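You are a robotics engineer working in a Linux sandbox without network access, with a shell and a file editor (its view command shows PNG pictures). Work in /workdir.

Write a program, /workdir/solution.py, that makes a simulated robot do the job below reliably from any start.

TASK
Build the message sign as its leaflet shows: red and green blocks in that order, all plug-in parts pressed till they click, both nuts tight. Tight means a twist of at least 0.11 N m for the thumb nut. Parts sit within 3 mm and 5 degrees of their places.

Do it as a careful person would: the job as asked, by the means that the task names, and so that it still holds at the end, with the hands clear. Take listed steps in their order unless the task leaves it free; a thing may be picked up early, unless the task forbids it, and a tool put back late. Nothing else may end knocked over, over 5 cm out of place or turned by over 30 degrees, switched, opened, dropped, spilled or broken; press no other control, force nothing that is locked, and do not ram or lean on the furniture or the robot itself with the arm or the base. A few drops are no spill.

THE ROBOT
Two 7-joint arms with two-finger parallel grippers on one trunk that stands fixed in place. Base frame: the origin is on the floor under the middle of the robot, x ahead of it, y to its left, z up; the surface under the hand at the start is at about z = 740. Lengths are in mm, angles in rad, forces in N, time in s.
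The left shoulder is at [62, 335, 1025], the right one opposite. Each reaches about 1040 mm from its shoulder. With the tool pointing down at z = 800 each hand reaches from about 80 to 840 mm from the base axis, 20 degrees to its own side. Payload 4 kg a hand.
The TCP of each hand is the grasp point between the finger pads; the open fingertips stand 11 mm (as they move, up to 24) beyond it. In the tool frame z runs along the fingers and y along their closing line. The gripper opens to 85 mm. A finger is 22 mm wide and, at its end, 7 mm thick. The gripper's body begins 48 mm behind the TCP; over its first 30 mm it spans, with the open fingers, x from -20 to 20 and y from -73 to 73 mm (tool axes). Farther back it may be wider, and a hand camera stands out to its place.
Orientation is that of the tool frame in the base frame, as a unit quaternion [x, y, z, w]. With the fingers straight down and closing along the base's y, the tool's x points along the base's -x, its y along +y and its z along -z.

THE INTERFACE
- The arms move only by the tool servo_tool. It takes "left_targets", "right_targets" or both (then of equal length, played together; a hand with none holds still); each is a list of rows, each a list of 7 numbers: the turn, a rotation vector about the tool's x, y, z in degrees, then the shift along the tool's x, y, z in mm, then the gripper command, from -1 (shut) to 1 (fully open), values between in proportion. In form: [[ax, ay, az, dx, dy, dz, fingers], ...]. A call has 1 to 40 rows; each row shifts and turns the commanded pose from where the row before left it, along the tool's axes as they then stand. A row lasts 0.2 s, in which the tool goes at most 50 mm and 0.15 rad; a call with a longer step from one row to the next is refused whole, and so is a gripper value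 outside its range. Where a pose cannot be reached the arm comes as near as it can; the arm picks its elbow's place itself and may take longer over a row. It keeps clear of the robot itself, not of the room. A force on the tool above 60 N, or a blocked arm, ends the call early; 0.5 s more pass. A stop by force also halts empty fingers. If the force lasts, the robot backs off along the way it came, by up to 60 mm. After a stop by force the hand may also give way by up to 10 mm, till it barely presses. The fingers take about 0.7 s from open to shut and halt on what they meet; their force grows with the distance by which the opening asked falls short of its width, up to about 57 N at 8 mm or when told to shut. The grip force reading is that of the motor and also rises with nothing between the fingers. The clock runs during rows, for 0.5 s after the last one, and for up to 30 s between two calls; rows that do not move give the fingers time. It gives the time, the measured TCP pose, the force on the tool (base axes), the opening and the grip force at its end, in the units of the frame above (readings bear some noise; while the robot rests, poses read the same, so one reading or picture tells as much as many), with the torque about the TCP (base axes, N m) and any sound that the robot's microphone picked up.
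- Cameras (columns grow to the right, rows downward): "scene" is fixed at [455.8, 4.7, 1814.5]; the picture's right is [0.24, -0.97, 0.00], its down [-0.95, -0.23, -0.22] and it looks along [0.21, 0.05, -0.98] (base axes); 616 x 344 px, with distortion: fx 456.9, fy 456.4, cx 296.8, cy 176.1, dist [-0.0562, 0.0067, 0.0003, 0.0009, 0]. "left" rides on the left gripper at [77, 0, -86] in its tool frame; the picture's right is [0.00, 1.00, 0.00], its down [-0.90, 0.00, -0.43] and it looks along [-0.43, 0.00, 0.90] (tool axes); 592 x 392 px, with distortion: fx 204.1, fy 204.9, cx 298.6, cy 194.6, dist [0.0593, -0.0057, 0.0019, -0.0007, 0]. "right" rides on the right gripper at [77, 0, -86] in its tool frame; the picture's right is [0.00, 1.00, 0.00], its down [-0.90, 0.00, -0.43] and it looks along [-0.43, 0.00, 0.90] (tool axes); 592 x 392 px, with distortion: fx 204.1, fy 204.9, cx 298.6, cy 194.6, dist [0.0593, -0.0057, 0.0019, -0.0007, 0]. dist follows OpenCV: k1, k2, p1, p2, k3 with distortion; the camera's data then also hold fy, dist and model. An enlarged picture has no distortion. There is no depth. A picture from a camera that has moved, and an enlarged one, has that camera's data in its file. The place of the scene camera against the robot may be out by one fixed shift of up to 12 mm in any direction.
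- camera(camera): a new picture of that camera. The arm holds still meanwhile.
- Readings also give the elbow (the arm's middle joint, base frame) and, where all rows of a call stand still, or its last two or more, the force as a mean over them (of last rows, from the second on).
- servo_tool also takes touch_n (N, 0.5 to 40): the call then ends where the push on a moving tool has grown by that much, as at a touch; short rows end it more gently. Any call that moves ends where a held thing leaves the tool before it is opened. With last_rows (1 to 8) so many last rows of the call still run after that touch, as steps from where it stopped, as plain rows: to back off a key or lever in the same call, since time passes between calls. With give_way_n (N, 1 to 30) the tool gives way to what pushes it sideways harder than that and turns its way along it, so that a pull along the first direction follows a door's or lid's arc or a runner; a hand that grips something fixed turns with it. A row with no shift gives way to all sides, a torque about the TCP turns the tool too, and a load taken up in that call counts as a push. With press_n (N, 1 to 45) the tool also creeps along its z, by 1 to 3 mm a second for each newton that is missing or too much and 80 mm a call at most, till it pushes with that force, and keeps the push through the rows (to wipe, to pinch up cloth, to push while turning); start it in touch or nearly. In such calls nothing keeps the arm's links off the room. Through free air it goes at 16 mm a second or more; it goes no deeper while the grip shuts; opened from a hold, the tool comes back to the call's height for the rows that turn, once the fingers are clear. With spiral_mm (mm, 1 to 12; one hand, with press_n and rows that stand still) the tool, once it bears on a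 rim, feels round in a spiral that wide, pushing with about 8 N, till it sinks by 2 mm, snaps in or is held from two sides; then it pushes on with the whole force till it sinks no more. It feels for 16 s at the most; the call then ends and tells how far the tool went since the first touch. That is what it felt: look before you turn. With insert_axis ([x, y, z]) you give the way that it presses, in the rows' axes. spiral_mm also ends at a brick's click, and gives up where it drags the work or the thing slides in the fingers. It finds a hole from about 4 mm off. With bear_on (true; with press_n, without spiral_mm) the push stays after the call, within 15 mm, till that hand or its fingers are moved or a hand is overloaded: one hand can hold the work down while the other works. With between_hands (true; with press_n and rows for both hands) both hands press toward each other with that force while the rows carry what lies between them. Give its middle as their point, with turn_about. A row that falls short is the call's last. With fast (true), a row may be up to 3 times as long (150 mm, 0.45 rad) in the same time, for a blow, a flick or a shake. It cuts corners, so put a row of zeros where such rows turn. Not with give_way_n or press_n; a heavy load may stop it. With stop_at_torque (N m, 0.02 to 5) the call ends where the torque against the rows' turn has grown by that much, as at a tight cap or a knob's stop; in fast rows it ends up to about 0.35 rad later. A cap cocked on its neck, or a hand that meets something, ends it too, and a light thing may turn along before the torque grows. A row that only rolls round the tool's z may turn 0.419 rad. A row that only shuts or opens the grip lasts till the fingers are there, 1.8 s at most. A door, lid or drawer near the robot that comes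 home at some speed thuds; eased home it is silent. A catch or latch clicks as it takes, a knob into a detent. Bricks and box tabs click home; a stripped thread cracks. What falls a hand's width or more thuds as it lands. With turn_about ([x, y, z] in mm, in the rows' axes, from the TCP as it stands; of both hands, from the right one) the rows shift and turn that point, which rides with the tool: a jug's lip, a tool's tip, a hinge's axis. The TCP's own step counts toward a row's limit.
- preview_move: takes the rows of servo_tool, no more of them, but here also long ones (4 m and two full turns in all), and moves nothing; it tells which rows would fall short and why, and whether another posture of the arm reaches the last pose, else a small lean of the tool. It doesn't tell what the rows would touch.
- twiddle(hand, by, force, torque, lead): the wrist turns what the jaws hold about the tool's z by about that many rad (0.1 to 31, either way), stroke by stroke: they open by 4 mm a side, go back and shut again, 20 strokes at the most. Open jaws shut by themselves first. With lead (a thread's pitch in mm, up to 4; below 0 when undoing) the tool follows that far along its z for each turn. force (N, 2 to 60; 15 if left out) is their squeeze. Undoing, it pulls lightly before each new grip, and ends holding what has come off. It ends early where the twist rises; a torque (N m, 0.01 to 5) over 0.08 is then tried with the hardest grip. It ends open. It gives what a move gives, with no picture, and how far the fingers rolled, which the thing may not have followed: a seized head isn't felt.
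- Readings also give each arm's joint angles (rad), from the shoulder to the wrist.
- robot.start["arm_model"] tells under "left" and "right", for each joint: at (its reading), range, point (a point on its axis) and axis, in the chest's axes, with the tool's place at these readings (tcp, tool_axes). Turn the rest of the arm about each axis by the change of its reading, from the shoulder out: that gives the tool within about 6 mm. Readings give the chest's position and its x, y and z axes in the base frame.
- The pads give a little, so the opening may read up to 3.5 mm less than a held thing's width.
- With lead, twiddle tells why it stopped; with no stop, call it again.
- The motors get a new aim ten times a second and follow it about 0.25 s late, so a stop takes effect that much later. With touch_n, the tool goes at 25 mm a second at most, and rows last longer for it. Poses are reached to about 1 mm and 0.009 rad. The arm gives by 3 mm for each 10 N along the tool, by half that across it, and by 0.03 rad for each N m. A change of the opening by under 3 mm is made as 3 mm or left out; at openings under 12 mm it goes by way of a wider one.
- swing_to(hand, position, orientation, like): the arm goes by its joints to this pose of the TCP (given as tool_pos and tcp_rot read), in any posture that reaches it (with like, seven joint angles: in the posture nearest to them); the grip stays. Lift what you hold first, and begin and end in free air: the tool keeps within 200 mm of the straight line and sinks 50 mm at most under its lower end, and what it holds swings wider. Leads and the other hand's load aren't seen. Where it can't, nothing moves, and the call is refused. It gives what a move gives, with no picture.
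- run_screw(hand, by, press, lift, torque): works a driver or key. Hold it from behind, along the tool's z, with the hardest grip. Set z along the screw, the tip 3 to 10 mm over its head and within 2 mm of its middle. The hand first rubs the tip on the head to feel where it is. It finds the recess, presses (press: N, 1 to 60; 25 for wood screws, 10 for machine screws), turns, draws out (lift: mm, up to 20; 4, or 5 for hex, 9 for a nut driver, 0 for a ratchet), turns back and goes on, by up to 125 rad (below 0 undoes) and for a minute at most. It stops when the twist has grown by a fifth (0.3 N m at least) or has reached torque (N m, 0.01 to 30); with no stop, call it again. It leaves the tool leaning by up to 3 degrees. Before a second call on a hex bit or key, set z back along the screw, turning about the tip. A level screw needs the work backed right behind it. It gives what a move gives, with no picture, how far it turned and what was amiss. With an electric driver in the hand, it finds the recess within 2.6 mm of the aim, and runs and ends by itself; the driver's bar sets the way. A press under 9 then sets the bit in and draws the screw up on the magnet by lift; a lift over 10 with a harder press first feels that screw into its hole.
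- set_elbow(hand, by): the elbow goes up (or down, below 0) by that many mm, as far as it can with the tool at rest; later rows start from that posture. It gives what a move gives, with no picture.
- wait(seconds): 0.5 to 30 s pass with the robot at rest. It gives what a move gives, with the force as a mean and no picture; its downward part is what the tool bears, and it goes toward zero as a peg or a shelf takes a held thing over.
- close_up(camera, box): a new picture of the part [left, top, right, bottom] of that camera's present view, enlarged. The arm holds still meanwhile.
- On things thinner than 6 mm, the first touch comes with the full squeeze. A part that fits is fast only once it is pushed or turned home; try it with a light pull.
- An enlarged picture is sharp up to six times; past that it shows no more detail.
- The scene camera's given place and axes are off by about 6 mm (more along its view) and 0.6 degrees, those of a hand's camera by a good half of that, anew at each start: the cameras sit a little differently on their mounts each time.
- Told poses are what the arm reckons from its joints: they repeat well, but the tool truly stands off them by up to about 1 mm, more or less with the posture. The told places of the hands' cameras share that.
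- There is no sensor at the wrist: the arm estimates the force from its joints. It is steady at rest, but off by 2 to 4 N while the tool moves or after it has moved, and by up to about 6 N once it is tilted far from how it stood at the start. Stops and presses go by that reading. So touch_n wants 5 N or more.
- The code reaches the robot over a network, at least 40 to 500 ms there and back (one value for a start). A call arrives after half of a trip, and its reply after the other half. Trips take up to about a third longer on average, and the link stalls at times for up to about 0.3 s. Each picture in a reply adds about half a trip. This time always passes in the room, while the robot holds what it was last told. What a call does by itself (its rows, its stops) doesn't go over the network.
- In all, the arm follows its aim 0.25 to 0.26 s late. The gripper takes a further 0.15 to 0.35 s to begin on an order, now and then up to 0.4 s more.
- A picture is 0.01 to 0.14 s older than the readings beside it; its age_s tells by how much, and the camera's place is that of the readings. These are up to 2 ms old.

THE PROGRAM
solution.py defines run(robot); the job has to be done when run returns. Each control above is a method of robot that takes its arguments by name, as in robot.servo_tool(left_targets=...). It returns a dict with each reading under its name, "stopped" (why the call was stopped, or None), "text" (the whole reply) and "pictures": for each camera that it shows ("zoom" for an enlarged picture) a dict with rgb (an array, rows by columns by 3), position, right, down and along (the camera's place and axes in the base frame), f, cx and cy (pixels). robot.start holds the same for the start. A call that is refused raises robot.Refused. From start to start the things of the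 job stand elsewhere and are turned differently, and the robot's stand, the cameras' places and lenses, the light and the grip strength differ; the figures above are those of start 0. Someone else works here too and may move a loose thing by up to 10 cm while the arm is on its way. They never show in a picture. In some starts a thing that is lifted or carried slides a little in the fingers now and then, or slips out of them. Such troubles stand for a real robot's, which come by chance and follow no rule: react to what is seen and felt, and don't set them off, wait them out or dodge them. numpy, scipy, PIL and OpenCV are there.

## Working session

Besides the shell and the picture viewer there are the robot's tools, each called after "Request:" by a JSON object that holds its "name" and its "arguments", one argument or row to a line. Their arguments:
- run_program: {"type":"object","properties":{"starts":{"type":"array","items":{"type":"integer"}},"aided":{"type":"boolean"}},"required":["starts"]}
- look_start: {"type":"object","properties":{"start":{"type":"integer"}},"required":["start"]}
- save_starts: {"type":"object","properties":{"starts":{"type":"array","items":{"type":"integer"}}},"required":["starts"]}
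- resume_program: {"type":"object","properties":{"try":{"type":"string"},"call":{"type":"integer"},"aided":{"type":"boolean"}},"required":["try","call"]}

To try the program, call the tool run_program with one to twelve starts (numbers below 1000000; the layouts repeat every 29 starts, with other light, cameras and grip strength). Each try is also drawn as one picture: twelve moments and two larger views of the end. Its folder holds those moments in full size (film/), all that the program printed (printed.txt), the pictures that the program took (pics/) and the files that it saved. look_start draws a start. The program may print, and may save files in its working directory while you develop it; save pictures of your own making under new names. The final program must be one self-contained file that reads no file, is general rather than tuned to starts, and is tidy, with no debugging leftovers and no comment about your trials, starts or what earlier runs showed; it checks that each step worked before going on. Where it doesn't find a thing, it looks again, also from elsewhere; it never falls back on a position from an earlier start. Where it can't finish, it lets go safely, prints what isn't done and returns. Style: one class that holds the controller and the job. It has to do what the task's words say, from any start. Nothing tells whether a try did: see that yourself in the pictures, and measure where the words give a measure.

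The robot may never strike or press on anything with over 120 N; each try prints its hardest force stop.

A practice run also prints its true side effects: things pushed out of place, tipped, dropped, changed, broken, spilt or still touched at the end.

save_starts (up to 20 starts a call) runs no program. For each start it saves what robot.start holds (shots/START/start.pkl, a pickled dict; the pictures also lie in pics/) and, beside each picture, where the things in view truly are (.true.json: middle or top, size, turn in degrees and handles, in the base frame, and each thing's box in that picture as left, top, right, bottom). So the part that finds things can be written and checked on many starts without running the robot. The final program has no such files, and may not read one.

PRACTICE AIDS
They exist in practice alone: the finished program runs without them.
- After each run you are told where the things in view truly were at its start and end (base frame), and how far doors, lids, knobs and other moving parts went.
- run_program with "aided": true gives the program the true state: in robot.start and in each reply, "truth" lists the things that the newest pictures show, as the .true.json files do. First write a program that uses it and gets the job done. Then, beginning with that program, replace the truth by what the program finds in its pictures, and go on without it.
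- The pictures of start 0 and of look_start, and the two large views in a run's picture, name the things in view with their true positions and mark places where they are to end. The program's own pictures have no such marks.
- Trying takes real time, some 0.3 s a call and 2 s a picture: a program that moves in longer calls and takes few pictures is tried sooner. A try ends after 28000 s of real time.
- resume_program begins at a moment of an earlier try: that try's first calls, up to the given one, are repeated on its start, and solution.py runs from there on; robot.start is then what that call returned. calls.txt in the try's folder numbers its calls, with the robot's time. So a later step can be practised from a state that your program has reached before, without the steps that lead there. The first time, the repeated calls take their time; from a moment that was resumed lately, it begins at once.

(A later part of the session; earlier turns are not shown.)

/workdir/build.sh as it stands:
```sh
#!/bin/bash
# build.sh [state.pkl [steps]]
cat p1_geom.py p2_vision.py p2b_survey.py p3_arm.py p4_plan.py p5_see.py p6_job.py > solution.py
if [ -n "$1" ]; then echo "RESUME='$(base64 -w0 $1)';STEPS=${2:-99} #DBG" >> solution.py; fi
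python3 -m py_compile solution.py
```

```bash
cd /workdir && cat runs/033_start33/log.txt | cut -c1-170
```

```text
== step bezel 0 t 760 call 0
  locate rest 0.62 0.84 [764.9 103.8 740.6] 96.08
drag right True [-0.1 -0.6  0.2]
    None 10.1 [-2.8, 1.1, -3.5]
  locate bezel 0.74 0.84 [ 796.8 -358.5  754.2] 98.7
  locate rest 0.79 0.95 [ 796.5 -359.2  740.2] 98.67
drag right True [0.5 0.4 0. ]
    None 10.1 [-1.2, 3.1, -1.4]
  locate bezel 0.73 0.84 [ 757.3 -346.3  754.3] 96.41
  locate bezel 0.74 0.98 [ 756.2 -347.   754.2] 96.29
pick bezel right 8.9 0 [ 0.4 -0.5 -0.2] None
  taken 0.86 [ 0.66  0.04 -0.  ] [-0.    0.01  0.18]
  held 0.79 [ 0.05 -0.13 -0.24] [-0.04  0.08  0.11] [0.79, 0.56, 0.42, 0.33]
  sign 1.0 [ 649.84 -109.92  739.96] 90.39 [0.2  0.27 0.29]
lower bezel right [ 0.22  1.17 -0.72  0.89  0.69  1.27  0.79] [0.06 0.89 3.59] False False 
  CHECK bezel 0.88 [ 0.54 -0.23  0.23] [-0.01  0.07  0.06]
== step nut 158 t 833 call 43
  locate rest 0.61 0.84 [ 756.6 -346.8  740.3] 96.69
drag right True [ 0.1  0.  -0.2]
    None 10.1 [-2.5, 3.4, -2.4]
  locate nut 0.82 0.73 [ 472.  -435.   739.9] 0.0
  locate nut 0.84 0.72 [ 471.6 -434.7  739.9] 0.0
pick nut right 10.0 0 [0.4 0.1 0.1] None
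  taken 0.8 [ 1.11  0.19 -0.02] [-0.01  0.   -0.  ]
  held 0.69 [-0.01 -0.02 -0.09] [ 0.    0.01 -0.  ] [0.69, 0.67, 0.0, 0.0]
  sign 0.9 [ 649.94 -110.11  740.03] 90.37 [0.21 0.5  0.29]
  stud 35.28 [ 0.05  0.03 -0.  ]
lower nut right [ 0.43  1.25 -0.64  0.55  0.61  1.44  0.3 ] [0.76 0.83 5.03] True False 
  thread 4.33 [-2.0, 3.1, 4.7] []
  tw [649.4  48.9 812.6] [-1.5, 0.0, -1.1] ['strokes: 6']
  tw [649.6  48.8 810.4] [-3.1, 1.8, -1.9] ['strokes: 6']
  tw [649.   47.8 809.7] [-2.9, 1.8, -0.8] ['strokes: 4', 'stopped: the twist at the wrist rose to the torque asked for']
  CHECK nut 0.89 [ 0.27  0.17 -1.09] [0.04 0.15 0.  ]
== step nut -158 t 1063 call 78
  locate nut 0.81 0.78 [ 669.7 -485.5  739.9] 0.0
  locate nut 0.83 0.67 [ 669.1 -485.5  739.9] 0.0
pick nut right 10.0 0 [-0.2  0.2  0.3] None
  taken 0.85 [ 0.41  0.17 -0.01] [-0.01  0.    0.  ]
  held 0.9 [-0.02  0.06  0.07] [-0.01 -0.   -0.  ] [0.9, 0.87, 0.0, 0.0]
  sign 0.76 [ 649.94 -109.87  740.04] 90.32 [0.13 0.28 0.27]
  stud 36.32 [0.03 0.06 0.  ]
   settle [0.6  0.09 0.09] [ 0.13 -0.09 -0.2 ]
lower nut right [ 0.04  0.9  -0.12  1.23  0.1   1.02  0.35] [0.3  0.19 4.29] True False 
  thread 3.69 [-1.6, 4.9, 4.2] []
  tw [ 651.7 -267.7  811. ] [-0.8, 1.3, -3.0] ['strokes: 6']
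  tw [ 651.3 -267.4  809.3] [-1.4, 1.4, -1.7] ['strokes: 6']
  tw [ 650.4 -267.8  809. ] [-0.9, 2.2, -1.5] ['strokes: 3', 'stopped: the twist at the wrist rose to the torque asked for']
  CHECK nut 0.95 [ 0.11  0.11 -0.78] [-0.04 -0.08  0.  ]
The sign is built.
```

```bash
cd /workdir && ./build.sh
```

```text
(no output)
```

Request:
{"name": "run_program", "arguments": {
  "starts": [63,64,67,69,71,74,75,76,77,78,60,62]
}}

```text
start 63: the program ran to its end; ended at 1274 s after 513 calls; force stops 0; side effects: none; picture: runs/034_start63/film.png
truly, at the start (base frame, mm): sign back plate middle [570.0, 77.0, 764.0], turned -88.0 degrees; driver board middle [444.0, 245.0, 758.0], turned -89.0 degrees; sign surround middle [473.0, -174.0, 752.0], turned -88.0 degrees; sign window middle [719.0, 249.0, 755.0], turned -94.0 degrees; sign bezel middle [733.0, -135.0, 756.0], turned -87.0 degrees; green dot matrix block middle [531.0, 391.0, 747.0], turned -101.0 degrees; red dot matrix block middle [567.0, 296.0, 747.0], turned 107.0 degrees; red dot matrix block middle [679.0, -349.0, 747.0], turned 173.0 degrees; green dot matrix block middle [649.0, -133.0, 747.0], turned -58.0 degrees; red dot matrix block middle [593.0, 378.0, 747.0], turned 89.0 degrees; red dot matrix block middle [631.0, 295.0, 747.0], turned 69.0 degrees; controller card middle [573.0, -266.0, 747.0], turned 17.0 degrees; buzzer middle [577.0, -187.0, 748.0], turned -32.0 degrees; thumb nut middle [641.0, -297.0, 747.0], turned 96.0 degrees; thumb nut middle [581.0, -139.0, 747.0], turned 157.0 degrees; parts rest middle [444.0, 245.0, 747.0], turned -89.0 degrees
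truly, at the end (base frame, mm): sign back plate middle [568.0, 78.0, 764.0], turned -88.0 degrees; driver board middle [569.0, 78.0, 756.0], turned -88.0 degrees; sign surround middle [569.0, 78.0, 760.0], turned -88.0 degrees; sign window middle [568.0, 77.0, 773.0], turned -88.0 degrees; sign bezel middle [569.0, 78.0, 777.0], turned -88.0 degrees; green dot matrix block middle [566.0, 175.0, 762.0], turned 92.0 degrees; red dot matrix block middle [572.0, -19.0, 762.0], turned 92.0 degrees; red dot matrix block middle [570.0, 19.0, 762.0], turned -88.0 degrees; green dot matrix block middle [569.0, 58.0, 762.0], turned 92.0 degrees; red dot matrix block middle [567.0, 136.0, 762.0], turned -88.0 degrees; red dot matrix block middle [568.0, 97.0, 762.0], turned -88.0 degrees; buzzer middle [565.0, 209.0, 762.0], turned -119.0 degrees; thumb nut middle [573.0, -80.0, 787.0], turned 110.0 degrees; thumb nut middle [564.0, 236.0, 787.0], turned -166.0 degrees; power lead middle [569.0, -475.0, 743.0]; power plug middle [664.0, -523.0, 747.0], turned -90.0 degrees
Looking again: the green block is not where it was seen.
The sign is built.

start 64: the program ran to its end; ended at 1134 s after 511 calls; force stops 0; side effects: none; picture: runs/034_start64/film.png
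truly, at the start (base frame, mm): sign back plate middle [538.0, -100.0, 764.0], turned -85.0 degrees; driver board middle [423.0, 68.0, 758.0], turned -81.0 degrees; sign surround middle [394.0, -294.0, 752.0], turned -97.0 degrees; sign window middle [748.0, 109.0, 755.0], turned -94.0 degrees; sign bezel middle [678.0, -285.0, 756.0], turned -88.0 degrees; green dot matrix block middle [521.0, 174.0, 747.0], turned -32.0 degrees; red dot matrix block middle [560.0, 288.0, 747.0], turned -139.0 degrees; red dot matrix block middle [570.0, -424.0, 747.0], turned -108.0 degrees; green dot matrix block middle [497.0, -402.0, 747.0], turned 121.0 degrees; red dot matrix block middle [658.0, 92.0, 747.0], turned 11.0 degrees; red dot matrix block middle [413.0, 323.0, 747.0], turned -49.0 degrees; controller card middle [658.0, -59.0, 747.0], turned -145.0 degrees; buzzer middle [610.0, -277.0, 748.0], turned -124.0 degrees; thumb nut middle [599.0, -486.0, 747.0], turned -8.0 degrees; thumb nut middle [408.0, -507.0, 747.0], turned -18.0 degrees; parts rest middle [423.0, 68.0, 747.0], turned -81.0 degrees
truly, at the end (base frame, mm): sign back plate middle [531.0, -98.0, 764.0], turned -86.0 degrees; driver board middle [531.0, -98.0, 756.0], turned -86.0 degrees; sign surround middle [531.0, -98.0, 760.0], turned -86.0 degrees; sign window middle [531.0, -98.0, 773.0], turned -86.0 degrees; sign bezel middle [531.0, -98.0, 777.0], turned -86.0 degrees; green dot matrix block middle [525.0, -1.0, 762.0], turned -86.0 degrees; red dot matrix block middle [530.0, -79.0, 762.0], turned 94.0 degrees; red dot matrix block middle [535.0, -156.0, 762.0], turned -86.0 degrees; green dot matrix block middle [532.0, -118.0, 762.0], turned -86.0 degrees; red dot matrix block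 middle [527.0, -40.0, 762.0], turned -86.0 degrees; red dot matrix block middle [537.0, -195.0, 762.0], turned 94.0 degrees; controller card middle [539.0, -230.0, 762.0], turned -86.0 degrees; buzzer middle [523.0, 34.0, 762.0], turned -30.0 degrees; thumb nut middle [521.0, 60.0, 787.0], turned 52.0 degrees; thumb nut middle [541.0, -256.0, 787.0], turned 26.0 degrees; power lead middle [519.0, -625.0, 743.0]
SHORT right  [-3.    3.73  0.23] 1.3371927900764198 167 [0.288, 0.913, -0.559, 1.386, 0.527, 1.007, 0.66] [379.1, -242.0, 1284.9] [-3.8, 5.6, 0.4] []
SHORT right  [ 2.69 -4.91  0.2 ] 1.3853834938754372 167 [0.271, 0.908, -0.562, 1.396, 0.545, 0.998, 0.703] [378.9, -247.9, 1286.0] [0.1, -1.2, 0.8] []
SHORT right  [-3.37  6.52  0.26] 1.710406295508206 167 [0.283, 0.909, -0.56, 1.395, 0.518, 0.988, 0.66] [378.0, -244.0, 1286.1] [-4.0, 6.7, 1.7] []
Looking again: the thumb nut is not where it was seen.
The sign is built.

start 67: the program ran to its end; ended at 893 s after 505 calls; force stops 0; side effects: none; picture: runs/034_start67/film.png
truly, at the start (base frame, mm): sign back plate middle [600.0, -137.0, 764.0], turned -90.0 degrees; driver board middle [480.0, 102.0, 758.0], turned -96.0 degrees; sign surround middle [499.0, -284.0, 752.0], turned -87.0 degrees; sign window middle [728.0, 75.0, 755.0], turned -90.0 degrees; sign bezel middle [735.0, -287.0, 756.0], turned -90.0 degrees; green dot matrix block middle [625.0, 75.0, 747.0], turned -111.0 degrees; red dot matrix block middle [576.0, 148.0, 747.0], turned -136.0 degrees; red dot matrix block middle [580.0, -432.0, 747.0], turned -154.0 degrees; green dot matrix block middle [517.0, -536.0, 747.0], turned -162.0 degrees; red dot matrix block middle [830.0, 156.0, 747.0], turned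 -109.0 degrees; red dot matrix block middle [636.0, 229.0, 747.0], turned 100.0 degrees; controller card middle [421.0, -305.0, 747.0], turned -84.0 degrees; buzzer middle [626.0, -503.0, 748.0], turned 2.0 degrees; thumb nut middle [695.0, -532.0, 747.0], turned 144.0 degrees; thumb nut middle [810.0, -403.0, 747.0], turned 116.0 degrees; parts rest middle [480.0, 102.0, 747.0], turned -96.0 degrees
truly, at the end (base frame, mm): sign back plate middle [600.0, -137.0, 764.0], turned -90.0 degrees; driver board middle [599.0, -137.0, 756.0], turned -90.0 degrees; sign surround middle [598.0, -86.0, 765.0], turned -90.0 degrees; sign window middle [728.0, 75.0, 755.0], turned -90.0 degrees; sign bezel middle [735.0, -287.0, 756.0], turned -90.0 degrees; green dot matrix block middle [599.0, -40.0, 762.0], turned -90.0 degrees; red dot matrix block middle [599.0, -79.0, 762.0], turned 90.0 degrees; red dot matrix block middle [599.0, -118.0, 762.0], turned -90.0 degrees; green dot matrix block middle [600.0, -156.0, 762.0], turned -90.0 degrees; red dot matrix block middle [600.0, -195.0, 762.0], turned -90.0 degrees; red dot matrix block middle [600.0, -234.0, 762.0], turned 90.0 degrees; controller card middle [600.0, -269.0, 762.0], turned 90.0 degrees; buzzer middle [599.0, -5.0, 762.0], turned 106.0 degrees; thumb nut middle [695.0, -532.0, 747.0], turned 144.0 degrees; thumb nut middle [810.0, -403.0, 747.0], turned 116.0 degrees; power supply middle [602.0, 650.0, 754.0], turned -93.0 degrees
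Looking again: the sign is not where it was.
Looking again: the surround is not where it was seen.
Looking again: the surround is not where it was seen.
Looking again: the surround is not where it was seen.
Stopped: the surround is not where it was seen. Not done: surround, window, bezel, thumb nut, thumb nut.

start 69: the program ran to its end; ended at 1367 s after 542 calls; force stops 0; side effects: none; picture: runs/034_start69/film.png
truly, at the start (base frame, mm): sign back plate middle [530.0, -132.0, 764.0], turned -87.0 degrees; driver board middle [421.0, 121.0, 758.0], turned -90.0 degrees; sign surround middle [435.0, -294.0, 752.0], turned -90.0 degrees; sign window middle [688.0, 55.0, 755.0], turned -95.0 degrees; sign bezel middle [678.0, -315.0, 756.0], turned -90.0 degrees; green dot matrix block middle [518.0, 235.0, 747.0], turned 126.0 degrees; red dot matrix block middle [514.0, 117.0, 747.0], turned -94.0 degrees; red dot matrix block middle [548.0, -353.0, 747.0], turned -95.0 degrees; green dot matrix block middle [455.0, -566.0, 747.0], turned 179.0 degrees; red dot matrix block middle [607.0, 166.0, 747.0], turned 5.0 degrees; red dot matrix block middle [594.0, 99.0, 747.0], turned -167.0 degrees; controller card middle [603.0, -339.0, 747.0], turned 154.0 degrees; buzzer middle [751.0, -395.0, 748.0], turned 118.0 degrees; thumb nut middle [369.0, -412.0, 747.0], turned -164.0 degrees; thumb nut middle [507.0, -453.0, 747.0], turned 83.0 degrees; parts rest middle [421.0, 121.0, 747.0], turned -90.0 degrees
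truly, at the end (base frame, mm): sign back plate middle [531.0, -132.0, 764.0], turned -87.0 degrees; driver board middle [531.0, -132.0, 756.0], turned -87.0 degrees; sign surround middle [531.0, -132.0, 760.0], turned -87.0 degrees; sign window middle [531.0, -132.0, 773.0], turned -87.0 degrees; sign bezel middle [531.0, -132.0, 777.0], turned -87.0 degrees; green dot matrix block middle [526.0, -35.0, 762.0], turned 93.0 degrees; red dot matrix block middle [530.0, -113.0, 762.0], turned -87.0 degrees; red dot matrix block middle [534.0, -190.0, 762.0], turned -87.0 degrees; green dot matrix block middle [532.0, -151.0, 762.0], turned -87.0 degrees; red dot matrix block middle [536.0, -229.0, 762.0], turned 93.0 degrees; red dot matrix block middle [528.0, -74.0, 762.0], turned 93.0 degrees; buzzer middle [525.0, 0.0, 762.0], turned -146.0 degrees; thumb nut middle [523.0, 26.0, 787.0], turned -111.0 degrees; thumb nut middle [538.0, -290.0, 787.0], turned 114.0 degrees; power supply middle [552.0, 650.0, 754.0], turned -93.0 degrees; power lead middle [519.0, -675.0, 743.0]
SHORT left stopped in row 2 (left hand): the held thing left the tool; the commanded pose is now the measured one [ 0.36 -0.27 -0.38] 0.1727142808521306 56 [0.304, 1.044, -0.021, 0.81, 0.019, 1.288, -1.805] [408.0, 226.1, 1237.1] [-1.0, 0.4, -1.1] ['stopped in row 2 (left hand): the held thing left the tool; the commanded pose is now the measured one']
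Looking again: the window slipped.
SHORT right stopped in row 1 (right hand): the held thing left the tool; the commanded pose is now the measured one [  -6.24 -146.02    0.21] 47.13612112798064 262 [-0.218, 0.604, 0.075, 1.747, -0.056, 0.791, 0.065] [293.0, -387.0, 1371.2] [-0.6, -1.4, 1.1] ['stopped in row 1 (right hand): the held thing left the tool; the commanded pose is now the measured one']
Looking again: the thumb nut slipped.
The sign is built.

start 71: the program ran to its end; ended at 1226 s after 513 calls; force stops 0; side effects: none; picture: runs/034_start71/film.png
truly, at the start (base frame, mm): sign back plate middle [517.0, -39.0, 764.0], turned -92.0 degrees; driver board middle [401.0, 116.0, 758.0], turned -91.0 degrees; sign surround middle [399.0, -242.0, 752.0], turned -82.0 degrees; sign window middle [698.0, 131.0, 755.0], turned -96.0 degrees; sign bezel middle [696.0, -276.0, 756.0], turned -92.0 degrees; green dot matrix block middle [596.0, 229.0, 747.0], turned -74.0 degrees; red dot matrix block middle [596.0, -35.0, 747.0], turned 81.0 degrees; red dot matrix block middle [495.0, -280.0, 747.0], turned -71.0 degrees; green dot matrix block middle [526.0, -495.0, 747.0], turned -7.0 degrees; red dot matrix block middle [492.0, 272.0, 747.0], turned 89.0 degrees; red dot matrix block middle [499.0, 208.0, 747.0], turned -98.0 degrees; controller card middle [502.0, -401.0, 747.0], turned -76.0 degrees; buzzer middle [528.0, -357.0, 748.0], turned 122.0 degrees; thumb nut middle [449.0, -473.0, 747.0], turned -73.0 degrees; thumb nut middle [602.0, -515.0, 747.0], turned -165.0 degrees; parts rest middle [401.0, 116.0, 747.0], turned -91.0 degrees
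truly, at the end (base frame, mm): sign back plate middle [515.0, -40.0, 764.0], turned -91.0 degrees; driver board middle [514.0, -40.0, 756.0], turned -91.0 degrees; sign surround middle [514.0, -40.0, 760.0], turned -91.0 degrees; sign window middle [514.0, -40.0, 773.0], turned -91.0 degrees; sign bezel middle [514.0, -40.0, 777.0], turned -91.0 degrees; green dot matrix block middle [517.0, 57.0, 762.0], turned -91.0 degrees; red dot matrix block middle [516.0, 18.0, 762.0], turned 89.0 degrees; red dot matrix block middle [515.0, -21.0, 762.0], turned 89.0 degrees; green dot matrix block middle [514.0, -60.0, 762.0], turned 89.0 degrees; red dot matrix block middle [512.0, -137.0, 762.0], turned 89.0 degrees; red dot matrix block middle [513.0, -99.0, 762.0], turned -91.0 degrees; controller card middle [511.0, -172.0, 762.0], turned 89.0 degrees; buzzer middle [518.0, 92.0, 762.0], turned -134.0 degrees; thumb nut middle [518.0, 118.0, 787.0], turned -24.0 degrees; thumb nut middle [511.0, -198.0, 787.0], turned -148.0 degrees; power lead middle [519.0, -625.0, 743.0]
Looking again: the fingers missed the controller card.
The sign is built.

start 74: the program ran to its end; ended at 1182 s after 468 calls; force stops 0; side effects: none; picture: runs/034_start74/film.png
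truly, at the start (base frame, mm): sign back plate middle [618.0, -91.0, 764.0], turned -86.0 degrees; driver board middle [454.0, 112.0, 758.0], turned -92.0 degrees; sign surround middle [467.0, -272.0, 752.0], turned -88.0 degrees; sign window middle [721.0, 109.0, 755.0], turned -93.0 degrees; sign bezel middle [762.0, -254.0, 756.0], turned -86.0 degrees; green dot matrix block middle [618.0, 224.0, 747.0], turned 169.0 degrees; red dot matrix block middle [560.0, 155.0, 747.0], turned -44.0 degrees; red dot matrix block middle [565.0, -510.0, 747.0], turned 51.0 degrees; green dot matrix block middle [740.0, -475.0, 747.0], turned 121.0 degrees; red dot matrix block middle [570.0, 309.0, 747.0], turned -63.0 degrees; red dot matrix block middle [634.0, 128.0, 747.0], turned -84.0 degrees; controller card middle [666.0, -489.0, 747.0], turned 12.0 degrees; buzzer middle [552.0, -334.0, 748.0], turned -7.0 degrees; thumb nut middle [547.0, -289.0, 747.0], turned 50.0 degrees; thumb nut middle [578.0, -407.0, 747.0], turned 101.0 degrees; parts rest middle [454.0, 112.0, 747.0], turned -92.0 degrees
truly, at the end (base frame, mm): sign back plate middle [617.0, -90.0, 764.0], turned -86.0 degrees; driver board middle [618.0, -90.0, 756.0], turned -86.0 degrees; sign surround middle [618.0, -90.0, 760.0], turned -86.0 degrees; sign window middle [618.0, -90.0, 773.0], turned -86.0 degrees; sign bezel middle [618.0, -90.0, 777.0], turned -86.0 degrees; green dot matrix block middle [611.0, 6.0, 762.0], turned 94.0 degrees; red dot matrix block middle [617.0, -71.0, 762.0], turned -86.0 degrees; red dot matrix block middle [622.0, -148.0, 762.0], turned 94.0 degrees; green dot matrix block middle [619.0, -110.0, 762.0], turned -86.0 degrees; red dot matrix block middle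 [625.0, -187.0, 762.0], turned -86.0 degrees; red dot matrix block middle [614.0, -32.0, 762.0], turned -86.0 degrees; thumb nut middle [606.0, 67.0, 787.0], turned 91.0 degrees; thumb nut middle [629.0, -248.0, 787.0], turned 118.0 degrees; power lead middle [569.0, -625.0, 743.0]; power plug middle [664.0, -577.0, 747.0], turned -90.0 degrees; power supply middle [602.0, 700.0, 754.0], turned -93.0 degrees
The sign is built.

start 75: the program ran to its end; ended at 1080 s after 484 calls; force stops 0; side effects: none; picture: runs/034_start75/film.png
truly, at the start (base frame, mm): sign back plate middle [572.0, 37.0, 764.0], turned -91.0 degrees; driver board middle [460.0, 253.0, 758.0], turned -93.0 degrees; sign surround middle [486.0, -153.0, 752.0], turned -92.0 degrees; sign window middle [753.0, 267.0, 755.0], turned -97.0 degrees; sign bezel middle [713.0, -185.0, 756.0], turned -93.0 degrees; green dot matrix block middle [648.0, 178.0, 747.0], turned 99.0 degrees; red dot matrix block middle [554.0, 345.0, 747.0], turned -53.0 degrees; red dot matrix block middle [627.0, -214.0, 747.0], turned -23.0 degrees; green dot matrix block middle [793.0, -156.0, 747.0], turned 92.0 degrees; red dot matrix block middle [662.0, 358.0, 747.0], turned -97.0 degrees; red dot matrix block middle [586.0, 275.0, 747.0], turned 30.0 degrees; controller card middle [473.0, -374.0, 747.0], turned -44.0 degrees; buzzer middle [551.0, -256.0, 748.0], turned 68.0 degrees; thumb nut middle [423.0, -228.0, 747.0], turned -122.0 degrees; thumb nut middle [682.0, -398.0, 747.0], turned 7.0 degrees; parts rest middle [460.0, 253.0, 747.0], turned -93.0 degrees
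truly, at the end (base frame, mm): sign back plate middle [572.0, 38.0, 764.0], turned -92.0 degrees; driver board middle [572.0, 37.0, 756.0], turned -92.0 degrees; sign surround middle [572.0, 38.0, 760.0], turned -91.0 degrees; sign window middle [572.0, 38.0, 773.0], turned -92.0 degrees; sign bezel middle [572.0, 37.0, 777.0], turned -92.0 degrees; green dot matrix block middle [575.0, 134.0, 762.0], turned 88.0 degrees; red dot matrix block middle [571.0, -21.0, 762.0], turned -92.0 degrees; red dot matrix block middle [573.0, 57.0, 762.0], turned 88.0 degrees; green dot matrix block middle [572.0, 18.0, 762.0], turned 88.0 degrees; red dot matrix block middle [570.0, -60.0, 762.0], turned 88.0 degrees; red dot matrix block middle [574.0, 95.0, 762.0], turned -92.0 degrees; thumb nut middle [577.0, 196.0, 787.0], turned -92.0 degrees; thumb nut middle [568.0, -120.0, 787.0], turned 2.0 degrees; power lead middle [569.0, -525.0, 743.0]; power plug middle [664.0, -477.0, 747.0], turned -90.0 degrees; power plug middle [664.0, -573.0, 747.0], turned -90.0 degrees
The sign is built.

start 76: the program ran to its end; ended at 969 s after 573 calls; force stops 0; side effects: none; picture: runs/034_start76/film.png
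truly, at the start (base frame, mm): sign back plate middle [611.0, 70.0, 764.0], turned -87.0 degrees; driver board middle [462.0, 264.0, 758.0], turned -89.0 degrees; sign surround middle [493.0, -94.0, 752.0], turned -92.0 degrees; sign window middle [734.0, 259.0, 755.0], turned -90.0 degrees; sign bezel middle [728.0, -149.0, 756.0], turned -87.0 degrees; green dot matrix block middle [574.0, 391.0, 747.0], turned 80.0 degrees; red dot matrix block middle [549.0, 310.0, 747.0], turned 109.0 degrees; red dot matrix block middle [569.0, -338.0, 747.0], turned 168.0 degrees; green dot matrix block middle [577.0, -203.0, 747.0], turned -90.0 degrees; red dot matrix block middle [578.0, 458.0, 747.0], turned -163.0 degrees; red dot matrix block middle [614.0, 309.0, 747.0], turned 151.0 degrees; controller card middle [649.0, -300.0, 747.0], turned -64.0 degrees; buzzer middle [424.0, -64.0, 748.0], turned -47.0 degrees; thumb nut middle [514.0, -363.0, 747.0], turned 2.0 degrees; thumb nut middle [700.0, -383.0, 747.0], turned 158.0 degrees; parts rest middle [462.0, 264.0, 747.0], turned -89.0 degrees
truly, at the end (base frame, mm): sign back plate middle [627.0, 73.0, 764.0], turned -93.0 degrees; driver board middle [627.0, 73.0, 756.0], turned -93.0 degrees; sign surround middle [627.0, 73.0, 760.0], turned -93.0 degrees; sign window middle [627.0, 73.0, 773.0], turned -93.0 degrees; sign bezel middle [627.0, 73.0, 777.0], turned -93.0 degrees; green dot matrix block middle [632.0, 170.0, 762.0], turned -93.0 degrees; red dot matrix block middle [630.0, 131.0, 762.0], turned 87.0 degrees; red dot matrix block middle [623.0, 15.0, 762.0], turned -93.0 degrees; green dot matrix block middle [626.0, 53.0, 762.0], turned -93.0 degrees; red dot matrix block middle [621.0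, -24.0, 762.0], turned 87.0 degrees; red dot matrix block middle [628.0, 92.0, 762.0], turned 87.0 degrees; controller card middle [619.0, -59.0, 762.0], turned 87.0 degrees; buzzer middle [634.0, 205.0, 762.0], turned -110.0 degrees; thumb nut middle [514.0, -363.0, 747.0], turned 2.0 degrees; thumb nut middle [700.0, -383.0, 747.0], turned 158.0 degrees; power lead middle [569.0, -475.0, 743.0]
SHORT left  [ 0.17  6.46 -0.82] 0.22663627517097115 138 [0.079, 0.958, -0.585, 1.258, 0.559, 1.096, 0.787] [402.1, 310.0, 1270.2] [-0.5, 1.0, -1.6] []
Looking again: the fingers missed the surround.
SHORT right  [-1.71 -2.07 -0.66] 1.851653482465274 79 [0.51, 1.035, -0.038, 0.941, 0.03, 1.175, -2.119] [378.1, -158.1, 1239.9] [-5.4, -4.4, -1.4] []
SHORT right  [1.66 2.31 0.63] 1.6286214447695448 79 [0.513, 1.033, -0.049, 0.941, 0.049, 1.161, -2.194] [376.9, -157.1, 1240.8] [-2.5, 0.2, 0.1] []
Looking again: the sign is not where it was.
Looking again: no bezel is in sight.
Looking again: no bezel is in sight.
Looking again: the bezel is not where it was seen.
Stopped: no bezel is in sight. Not done: bezel, thumb nut, thumb nut.

start 77: the program ran to its end; ended at 1102 s after 454 calls; force stops 0; side effects: none; picture: runs/034_start77/film.png
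truly, at the start (base frame, mm): sign back plate middle [572.0, -95.0, 764.0], turned -94.0 degrees; driver board middle [411.0, 153.0, 758.0], turned -94.0 degrees; sign surround middle [424.0, -250.0, 752.0], turned -90.0 degrees; sign window middle [677.0, 162.0, 755.0], turned -87.0 degrees; sign bezel middle [683.0, -246.0, 756.0], turned -89.0 degrees; green dot matrix block middle [590.0, 212.0, 747.0], turned -152.0 degrees; red dot matrix block middle [512.0, 177.0, 747.0], turned 176.0 degrees; red dot matrix block middle [625.0, -462.0, 747.0], turned 81.0 degrees; green dot matrix block middle [641.0, -528.0, 747.0], turned -115.0 degrees; red dot matrix block middle [588.0, 290.0, 747.0], turned 88.0 degrees; red dot matrix block middle [590.0, 119.0, 747.0], turned 73.0 degrees; controller card middle [358.0, -138.0, 747.0], turned 3.0 degrees; buzzer middle [511.0, -307.0, 748.0], turned -32.0 degrees; thumb nut middle [494.0, -185.0, 747.0], turned 141.0 degrees; thumb nut middle [540.0, -412.0, 747.0], turned 96.0 degrees; parts rest middle [411.0, 153.0, 747.0], turned -94.0 degrees
truly, at the end (base frame, mm): sign back plate middle [573.0, -95.0, 764.0], turned -94.0 degrees; driver board middle [574.0, -95.0, 756.0], turned -94.0 degrees; sign surround middle [574.0, -95.0, 760.0], turned -94.0 degrees; sign window middle [574.0, -95.0, 773.0], turned -94.0 degrees; sign bezel middle [573.0, -95.0, 777.0], turned -94.0 degrees; green dot matrix block middle [580.0, 2.0, 762.0], turned 86.0 degrees; red dot matrix block middle [575.0, -76.0, 762.0], turned 86.0 degrees; red dot matrix block middle [570.0, -153.0, 762.0], turned -94.0 degrees; green dot matrix block middle [573.0, -114.0, 762.0], turned -94.0 degrees; red dot matrix block middle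 [568.0, -192.0, 763.0], turned 86.0 degrees; red dot matrix block middle [577.0, -37.0, 762.0], turned 86.0 degrees; controller card middle [565.0, -227.0, 762.0], turned 86.0 degrees; thumb nut middle [583.0, 63.0, 787.0], turned 147.0 degrees; thumb nut middle [563.0, -253.0, 787.0], turned 104.0 degrees; power lead middle [519.0, -625.0, 743.0]; power plug middle [614.0, -577.0, 747.0], turned -90.0 degrees
SHORT right  [0.31 0.24 4.7 ] 0.38908173652149286 203 [-0.08, 0.915, -0.625, 1.531, 0.644, 0.906, 0.738] [388.8, -363.2, 1284.9] [-16.8, -3.9, 52.7] []
The sign is built.

start 78: the program ran to its end; ended at 1294 s after 614 calls; force stops 0; side effects: none; picture: runs/034_start78/film.png
truly, at the start (base frame, mm): sign back plate middle [597.0, -29.0, 764.0], turned -83.0 degrees; driver board middle [480.0, 175.0, 758.0], turned -90.0 degrees; sign surround middle [435.0, -291.0, 752.0], turned -84.0 degrees; sign window middle [776.0, 181.0, 755.0], turned -94.0 degrees; sign bezel middle [724.0, -190.0, 756.0], turned -92.0 degrees; green dot matrix block middle [684.0, 262.0, 747.0], turned 165.0 degrees; red dot matrix block middle [573.0, 216.0, 747.0], turned 26.0 degrees; red dot matrix block middle [533.0, -267.0, 747.0], turned 49.0 degrees; green dot matrix block middle [535.0, -394.0, 747.0], turned -32.0 degrees; red dot matrix block middle [666.0, 348.0, 747.0], turned 122.0 degrees; red dot matrix block middle [412.0, 222.0, 747.0], turned -90.0 degrees; controller card middle [808.0, -193.0, 747.0], turned 139.0 degrees; buzzer middle [507.0, -322.0, 748.0], turned -172.0 degrees; thumb nut middle [633.0, -372.0, 747.0], turned 43.0 degrees; thumb nut middle [520.0, -499.0, 747.0], turned 87.0 degrees; parts rest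 middle [480.0, 175.0, 747.0], turned -90.0 degrees
truly, at the end (base frame, mm): sign back plate middle [598.0, -28.0, 764.0], turned -83.0 degrees; driver board middle [598.0, -28.0, 756.0], turned -83.0 degrees; sign surround middle [598.0, -28.0, 760.0], turned -83.0 degrees; sign window middle [598.0, -28.0, 773.0], turned -83.0 degrees; sign bezel middle [598.0, -28.0, 777.0], turned -83.0 degrees; green dot matrix block middle [587.0, 68.0, 762.0], turned 97.0 degrees; red dot matrix block middle [596.0, -9.0, 762.0], turned -83.0 degrees; red dot matrix block middle [605.0, -86.0, 762.0], turned 97.0 degrees; green dot matrix block middle [601.0, -47.0, 762.0], turned 97.0 degrees; red dot matrix block middle [610.0, -124.0, 762.0], turned 97.0 degrees; red dot matrix block middle [591.0, 30.0, 762.0], turned -83.0 degrees; controller card middle [614.0, -159.0, 762.0], turned 96.0 degrees; thumb nut middle [580.0, 129.0, 787.0], turned 75.0 degrees; thumb nut middle [617.0, -185.0, 787.0], turned 118.0 degrees; power lead middle [569.0, -575.0, 743.0]; power plug middle [664.0, -527.0, 747.0], turned -90.0 degrees
SHORT left  [ 0.31 -0.16  4.8 ] 0.2879225912606387 93 [0.3, 1.119, -0.66, 1.04, 0.641, 1.159, 0.545] [422.0, 224.9, 1212.2] [-17.2, 11.9, 51.7] []
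SHORT left  [ 0.07 -0.16  4.5 ] 0.5196516632712024 84 [0.346, 1.131, -0.611, 0.993, 0.62, 1.197, 0.555] [419.0, 207.0, 1207.0] [-17.7, 12.4, 51.5] []
Looking again: the red block has shifted in the fingers.
The sign is built.

start 60: the program ran to its end; ended at 1060 s after 501 calls; force stops 0; side effects: none; picture: runs/034_start60/film.png
truly, at the start (base frame, mm): sign back plate middle [644.0, 0.0, 764.0], turned -90.0 degrees; driver board middle [466.0, 205.0, 758.0], turned -96.0 degrees; sign surround middle [480.0, -215.0, 752.0], turned -90.0 degrees; sign window middle [728.0, 175.0, 755.0], turned -90.0 degrees; sign bezel middle [732.0, -195.0, 756.0], turned -91.0 degrees; green dot matrix block middle [627.0, 279.0, 747.0], turned -174.0 degrees; red dot matrix block middle [598.0, 342.0, 747.0], turned 55.0 degrees; red dot matrix block middle [413.0, -233.0, 747.0], turned 79.0 degrees; green dot matrix block middle [453.0, -470.0, 747.0], turned 97.0 degrees; red dot matrix block middle [563.0, 225.0, 747.0], turned 1.0 degrees; red dot matrix block middle [631.0, 209.0, 747.0], turned -5.0 degrees; controller card middle [559.0, -336.0, 747.0], turned 83.0 degrees; buzzer middle [700.0, -450.0, 748.0], turned 150.0 degrees; thumb nut middle [544.0, -133.0, 747.0], turned -177.0 degrees; thumb nut middle [631.0, -267.0, 747.0], turned -143.0 degrees; parts rest middle [466.0, 205.0, 747.0], turned -96.0 degrees
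truly, at the end (base frame, mm): sign back plate middle [643.0, -1.0, 764.0], turned -90.0 degrees; driver board middle [643.0, -2.0, 756.0], turned -90.0 degrees; sign surround middle [643.0, -2.0, 760.0], turned -90.0 degrees; sign window middle [643.0, -1.0, 773.0], turned -90.0 degrees; sign bezel middle [643.0, -1.0, 777.0], turned -90.0 degrees; green dot matrix block middle [644.0, 95.0, 762.0], turned 90.0 degrees; red dot matrix block middle [643.0, -99.0, 762.0], turned 90.0 degrees; red dot matrix block middle [643.0, -60.0, 762.0], turned 90.0 degrees; green dot matrix block middle [643.0, -21.0, 762.0], turned -90.0 degrees; red dot matrix block middle [644.0, 57.0, 762.0], turned -90.0 degrees; red dot matrix block middle [643.0, 18.0, 762.0], turned -90.0 degrees; thumb nut middle [644.0, 157.0, 787.0], turned -153.0 degrees; thumb nut middle [642.0, -159.0, 787.0], turned -130.0 degrees; power lead middle [569.0, -575.0, 743.0]; power plug middle [664.0, -527.0, 747.0], turned -90.0 degrees; power plug middle [664.0, -623.0, 747.0], turned -90.0 degrees
The sign is built.

start 62: the program ran to its end; ended at 1390 s after 595 calls; force stops 0; side effects: none; picture: runs/034_start62/film.png
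truly, at the start (base frame, mm): sign back plate middle [649.0, -109.0, 764.0], turned -81.0 degrees; driver board middle [525.0, 106.0, 758.0], turned -87.0 degrees; sign surround middle [530.0, -315.0, 752.0], turned -90.0 degrees; sign window middle [805.0, 104.0, 755.0], turned -82.0 degrees; sign bezel middle [796.0, -359.0, 756.0], turned -81.0 degrees; green dot matrix block middle [607.0, 199.0, 747.0], turned -178.0 degrees; red dot matrix block middle [608.0, 112.0, 747.0], turned -109.0 degrees; red dot matrix block middle [627.0, -430.0, 747.0], turned -156.0 degrees; green dot matrix block middle [623.0, -330.0, 747.0], turned -61.0 degrees; red dot matrix block middle [695.0, 115.0, 747.0], turned -108.0 degrees; red dot matrix block middle [683.0, 215.0, 747.0], turned -76.0 degrees; controller card middle [570.0, -582.0, 747.0], turned 7.0 degrees; buzzer middle [499.0, -523.0, 748.0], turned 157.0 degrees; thumb nut middle [471.0, -434.0, 747.0], turned -83.0 degrees; thumb nut middle [669.0, -485.0, 747.0], turned -71.0 degrees; parts rest middle [525.0, 106.0, 747.0], turned -87.0 degrees
truly, at the end (base frame, mm): sign back plate middle [651.0, -108.0, 764.0], turned -90.0 degrees; driver board middle [651.0, -108.0, 756.0], turned -90.0 degrees; sign surround middle [650.0, -108.0, 760.0], turned -90.0 degrees; sign window middle [650.0, -108.0, 773.0], turned -90.0 degrees; sign bezel middle [650.0, -108.0, 777.0], turned -90.0 degrees; green dot matrix block middle [651.0, -11.0, 762.0], turned 90.0 degrees; red dot matrix block middle [651.0, -50.0, 762.0], turned -90.0 degrees; red dot matrix block middle [651.0, -89.0, 762.0], turned -90.0 degrees; green dot matrix block middle [651.0, -128.0, 762.0], turned 90.0 degrees; red dot matrix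 block middle [651.0, -166.0, 762.0], turned -90.0 degrees; red dot matrix block middle [651.0, -205.0, 762.0], turned -90.0 degrees; thumb nut middle [650.0, 50.0, 787.0], turned -26.0 degrees; thumb nut middle [652.0, -266.0, 787.0], turned -45.0 degrees; power lead middle [619.0, -675.0, 743.0]; power supply middle [652.0, 650.0, 754.0], turned -93.0 degrees; buzzer holder middle [690.0, -420.0, 745.0], turned -90.0 degrees
Looking again: the fingers missed the red block.
The sign is built.
```

```bash
cd /workdir; grep -A32 "== step surround" runs/034_start67/log.txt | cut -c1-170; echo ------; grep -A60 "== step surround" runs/034_start76/log.txt | cut -c1-150
```

```text
  press 20 False 19.7;  press 32 True 32.8;== step surround 0 t 612 call 356
  locate surround 0.55 0.43 [ 516.7 -260.4  739.9] 93.35
  locate surround 0.54 0.6 [ 516.9 -260.5  739.9] 93.36
  locate surround 0.67 0.49 [ 516.5 -262.4  740.1] 93.33
pick surround right 9.5 0 [-0.4 -0.1 -0.4] None
  taken 0.68 [-0.    0.06 -0.01] [-0.    0.07  0.07]
  held 0.69 [ 0.02  0.14 -0.17] [-0.01  0.22 -0.01] [0.69, 0.69, 0.51, 0.26]
  sign 0.91 [ 598.25 -135.35  740.  ] 90.37 [0.21 0.59 0.29]
   settle [0.42 0.64 0.58] [ 0.04 -0.17  0.02]
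lower surround right [ 0.19  1.04 -0.59  1.21  0.6   1.06  0.74] [0.42 0.24 4.08] False False 
  held 0.68 [-0.    0.02 -0.05] [-0.07  0.68  0.07] [0.68, 0.53, 0.38, 0.17]
  sign 0.87 [ 598.02 -135.52  740.  ] 90.36 [0.21 0.49 0.28]
lower surround right [ 0.18  1.04 -0.59  1.22  0.59  1.06  0.74] [ 0.23 -0.2   4.04] True False 
  held 0.62 [-0.   -0.11 -0.16] [-0.1   0.76  0.13] [0.62, 0.52, 0.36, 0.16]
  sign 0.87 [ 598.12 -135.57  740.  ] 90.34 [0.21 0.49 0.28]
lower surround right [ 0.19  1.03 -0.57  1.22  0.57  1.04  0.76] [-0.05  0.29  3.32] False False 
  CHECK surround 0.6 [-0.23  1.2   3.54] [ 0.92  1.43 -0.06]
  CHECK surround 0.57 [-0.98  0.13  4.86] [-0.54  1.13  0.19]
  locate plate 0.31 0.38 [ 668.5 -100.6  740. ] 91.47
  sign 0.0 [ 668.49 -100.59  740.  ] 91.47 [2.  2.  0.3]
  locate plate 0.31 0.36 [668.1 -96.6 740. ] 91.5
  sign 0.0 [668.06 -96.6  740.  ] 91.5 [2.  2.  0.3]
  locate plate 0.31 0.35 [667.7 -91.6 740. ] 91.43
  sign 0.0 [667.68 -91.59 740.  ] 91.43 [2.  2.  0.3]
Looking again: the sign is not where it was.
stock [('rest', 479, 102, 84), ('rest', 734, -284, 90), ('rest', 726, 76, 90), ('surround', 596, 42, 90), ('bezel', 732, -286, 90), ('window', 726, 76, 90), ('nut', 808, 
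  locate surround 0.41 0.33 [593.4  32.5 740. ] 89.37
  locate surround 0.44 0.21 [597.3  31.9 740. ] 90.47
  locate surround 0.42 0.25 [599.1  31.2 739.9] 91.04
Looking again: the surround is not where it was seen.
stock [('rest', 479, 102, 84), ('rest', 734, -284, 90), ('rest', 726, 76, 90), ('surround', 596, 42, 90), ('bezel', 734, -284, 90), ('window', 726, 76, 90), ('nut', 696, 
  locate surround 0.42 0.33 [593.2  32.9 740. ] 89.36
  locate surround 0.44 0.22 [597.3  32.  740. ] 90.47
------
  press 20 False 19.8;  press 32 False 31.2;  press 45 True 44.6;== step surround 0 t 517 call 309
  locate surround 0.89 1.0 [493.  -94.7 739.7] 88.27
  locate surround 0.91 0.78 [492.6 -94.4 739.7] 88.29
pick surround left 9.7 0 [-0.2  0.6 -0.4] None
Looking again: the fingers missed the surround.
stock [('rest', 459, 264, 92), ('rest', 726, -154, 93), ('rest', 732, 256, 90), ('surround', 466, -161, 88), ('bezel', 726, -154, 93), ('window', 732,
  locate surround 0.92 1.0 [ 463.7 -161.3  739.4] 87.95
  locate surround 0.9 0.79 [ 464.2 -162.1  739.8] 87.86
pick surround left 9.4 0 [-0.4  0.5 -0.2] None
  taken 1.0 [-1.73 -0.11 -0.01] [-0.01  0.06  0.11]
  held 1.0 [ 0.27  0.02 -0.3 ] [ 0.01  0.46 -0.01] [1.0, 1.0, 0.73, 0.52]
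  sign 0.99 [610.18  69.29 740.  ] 93.26 [0.22 0.69 0.29]
   settle [ 0.82 -0.54  0.44] [ 0.12  0.1  -0.16]
lower surround left [ 0.27  1.14 -0.74  0.96  0.7   1.24  0.63] [ 0.62  0.56 23.64] True False 
  held 1.0 [ 0.27  0.02 -0.31] [ 0.01  0.43 -0.02] [1.0, 1.0, 0.74, 0.54]
  sign 0.91 [609.89  69.17 740.  ] 93.27 [0.21 0.48 0.28]
lower surround left [ 0.28  1.14 -0.69  0.97  0.66  1.21  0.64] [ 0.8   0.9  14.27] True False 
  held 1.0 [ 0.27  0.05 -0.33] [ 0.02  0.42 -0.03] [1.0, 1.0, 0.76, 0.54]
  sign 0.91 [609.37  68.82 740.  ] 93.28 [0.22 0.51 0.28]
lower surround left [ 0.29  1.13 -0.65  0.98  0.62  1.19  0.66] [ 0.85  0.56 13.86] True False 
  held 1.0 [ 0.26  0.07 -0.32] [ 0.02  0.43 -0.05] [1.0, 1.0, 0.77, 0.54]
  sign 0.89 [609.01  68.67 740.  ] 93.29 [0.22 0.48 0.28]
   settle [0.12 0.61 0.26] [ 0.08 -0.08  0.02]
lower surround left [ 0.3   1.11 -0.62  0.97  0.58  1.21  0.68] [ 0.72  1.51 23.46] True False 
  held 0.98 [ 0.97  0.03 -4.94] [ 0.05 -2.51 -0.09] [0.68, 0.79, 0.98, 0.99]
  sign 0.87 [608.95  68.85 740.01] 93.29 [0.21 0.47 0.28]
lower surround left [ 0.35  1.12 -0.57  0.93  0.57  1.24  0.68] [ 0.47  0.62 21.47] True False 
  held 0.98 [ 0.97  0.04 -4.95] [ 0.05 -2.53 -0.09] [0.68, 0.79, 0.98, 0.99]
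  sign 0.86 [608.78  68.39 740.01] 93.29 [0.22 0.46 0.28]
lower surround left [ 0.37  1.14 -0.52  0.92  0.55  1.23  0.69] [-0.05  0.6   2.79] False False 
  CHECK surround 0.84 [ 0.26  0.37 -1.49] [ 1.06 -0.29  0.1 ]
== step window 0 t 681 call 412
  locate window 0.76 0.94 [733.9 258.  753.5] 89.68
  locate window 0.5 0.71 [733.7 257.8 753.9] 89.67
pick window left 9.3 0 [-0.1 -0.5 -0.3] None
  taken 0.88 [-1.23 -0.09 -0.  ] [ 0.    0.03 -0.08]
  held 0.81 [ 0.13  0.06 -0.12] [0.02 0.23 0.  ] [0.81, 0.81, 0.75, 0.56]
  sign 1.0 [609.55  68.85 740.  ] 93.32 [0.19 0.28 0.3 ]
lower window left [ 0.37  1.08 -0.43  0.98  0.41  1.16  0.76] [-0.28  0.42  3.95] False False 
  CHECK window 0.63 [ 0.17  0.4  -0.59] [ 0.01 -0.09  0.03]
== step bezel 0 t 710 call 433
  locate bezel 0.74 0.84 [ 727.8 -149.8  753.5] 92.71
  locate bezel 0.71 0.96 [ 727.8 -150.   754. ] 92.7
pick bezel right 9.4 0 [ 0.2 -0.8  0. ] None
  taken 0.8 [-1.37  0.1  -0.  ] [0.   0.02 0.09]
  held 0.78 [ 0.01  0.08 -0.04] [ 0.03  0.22 -0.06] [0.78, 0.74, 0.62, 0.44]
  sign 1.0 [609.55  68.71 740.  ] 93.34 [0.21 0.42 0.3 ]
   settle [-0.51  0.42  0.66] [0.4  0.15 1.15]
lower bezel right [ 0.49  1.02 -0.1   0.98  0.1   1.14 -2.1 ] [-0.31 -0.08 12.06] True False 
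  held 0.79 [0.25 0.04 0.01] [-0.02  0.13  0.26] [0.79, 0.78, 0.62, 0.43]
  sign 0.24 [609.54  69.09 740.  ] 93.34 [0.78 1.07 0.3 ]
  locate surround 0.57 0.67 [623.4  70.  747.9] 88.26
  sign 0.67 [623.38  70.09 739.94] 88.26 [0.43 0.26 0.28]
  held 0.79 [0.24 0.06 0.04] [-0.02  0.06  0.23] [0.79, 0.8, 0.62, 0.48]
  sign 1.0 [623.16  70.42 739.98] 88.25 [0.2  0.35 0.3 ]
   settle [-0.45 -0.41 -0.45] [ 0.08  0.18 -0.2 ]
   settle [-0.05  0.69  0.05] [ 0.08  0.02 -0.12]
SHORT right  [-1.71 -2.07 -0.66] 1.851653482465274 79 [0.51, 1.035, -0.038, 0.941, 0.03, 1.175, -2.119] [378.1, -158.1, 1239.9] [-5.4, -4.4, -1.4] []
   settle [-1.75 -2.11 -0.65] [0.17 0.58 1.75]
SHORT right  [1.66 2.31 0.63] 1.6286214447695448 79 [0.513, 1.033, -0.049, 0.941, 0.049, 1.161, -2.194] [376.9, -157.1, 1240.8] [-2.5, 0.2, 0.1] []
lower bezel right [ 0.51  1.05 -0.05  0.95  0.05  1.14 -2.18] [1.45 1.49 4.35] False False 
```

```bash
cd /workdir && grep -B7 -A4 "^SHORT" runs/034_start64/log.txt | cut -c1-130 | head -24; echo ---; grep -h -B3 -A2 "^SHORT\|SHORT left" runs/034_start77/log.txt runs/034_start78/log.txt | cut -c1-250; grep -B3 "shifted in the" runs/034_start78/log.txt | cut -c1-150
```

```text
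  taken 0.76 [ 0.   -0.07 -0.  ] [-0.    0.01 -0.17]
  held 0.8 [ 0.   -0.23  0.29] [-0.02 -0.52 -0.17] [0.8, 0.39, 0.37, 0.19]
  sign 1.0 [532.28 -99.1  739.98] 93.93 [0.23 0.31 0.3 ]
lower bezel right [ 0.27  0.92 -0.58  1.39  0.55  0.99  0.66] [1.03 0.06 9.53] True False 
  held 0.71 [ 0.   -0.12  0.34] [-0.01 -0.56 -0.06] [0.71, 0.55, 0.43, 0.41]
  sign 1.0 [531.96 -99.19 739.98] 93.94 [0.21 0.33 0.29]
   settle [-0.68 -0.08 -0.17] [0.14 0.09 0.13]
SHORT right  [-3.    3.73  0.23] 1.3371927900764198 167 [0.288, 0.913, -0.559, 1.386, 0.527, 1.007, 0.66] [379.1, -242.0, 1284.9] 
   settle [-2.98  3.72  0.23] [-0.19  0.4  -1.26]
SHORT right  [ 2.69 -4.91  0.2 ] 1.3853834938754372 167 [0.271, 0.908, -0.562, 1.396, 0.545, 0.998, 0.703] [378.9, -247.9, 1286.0]
   settle [ 2.72 -4.88  0.23] [-0.33 -0.24  1.26]
SHORT right  [-3.37  6.52  0.26] 1.710406295508206 167 [0.283, 0.909, -0.56, 1.395, 0.518, 0.988, 0.66] [378.0, -244.0, 1286.1] [-
lower bezel right [ 0.28  0.92 -0.55  1.41  0.54  0.96  0.68] [-0.18  1.32  5.23] True False 
  CHECK bezel 0.79 [ 0.88  0.84 -0.48] [ 0.1  -0.11 -0.19]
== step nut 158 t 640 call 429
  locate nut 0.04 0.0 [ 355.5 -156.5  740. ] 0.0
---
  held 1.0 [0.07 0.05 0.17] [-0.03  0.09 -0.01] [1.0, 1.0, 0.59, 0.58]
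  sign 0.89 [597.98 -29.21 740.04] 96.41 [0.18 0.06 0.25]
lower red left [ 0.3   1.12 -0.66  1.04  0.65  1.16  0.54] [-0.11  0.05  3.61] True False 
  press 20 False 19.3;  press 32 False 31.2;  press 45 False 44.4;  press None False 48.9;SHORT left  [ 0.31 -0.16  4.8 ] 0.2879225912606387 93 [0.3, 1.119, -0.66, 1.04, 0.641, 1.159, 0.545] [422.0, 224.9, 1212.2] [-17.2, 11.9, 51.7] []
  press None False 51.7;  press None False 56.2;  press None False 54.5;  held 0.56 [-0.11  0.06 -2.12] [-0.16 -2.48 -0.14] [0.56, 0.56, 0.38, 0.38]
  sign 0.87 [598.02 -29.59 740.04] 96.4 [0.2  0.06 0.25]
lower red left [ 0.35  1.13 -0.62  0.99  0.62  1.21  0.56] [-0.13 -0.24 -0.84] False False 
  press 20 False 20.9;  press 32 False 32.7;  press 45 False 45.6;  press None False 48.6;SHORT left  [ 0.07 -0.16  4.5 ] 0.5196516632712024 84 [0.346, 1.131, -0.611, 0.993, 0.62, 1.197, 0.555] [419.0, 207.0, 1207.0] [-17.7, 12.4, 51.5] []
  press None False 51.5;  press None False 54.0;  press None False 54.9;  held 0.29 [ 0.21  0.1  -5.62] [-0.06 -0.46 -0.05] [0.23, 0.21, 0.29, 0.29]
Looking again: the red block has shifted in the fingers.
lower red left [ 0.35  1.13 -0.62  0.99  0.62  1.21  0.56] [-0.13 -0.24 -0.84] False False 
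  press 20 False 20.9;  press 32 False 32.7;  press 45 False 45.6;  press None False 48.6;SHORT left  [ 0.07 -0.16  4.5 ] 0.5196516632712024 84 [0.346
  press None False 51.5;  press None False 54.0;  press None False 54.9;  held 0.29 [ 0.21  0.1  -5.62] [-0.06 -0.46 -0.05] [0.23, 0.21, 0.29, 0.29]
Looking again: the red block has shifted in the fingers.
```

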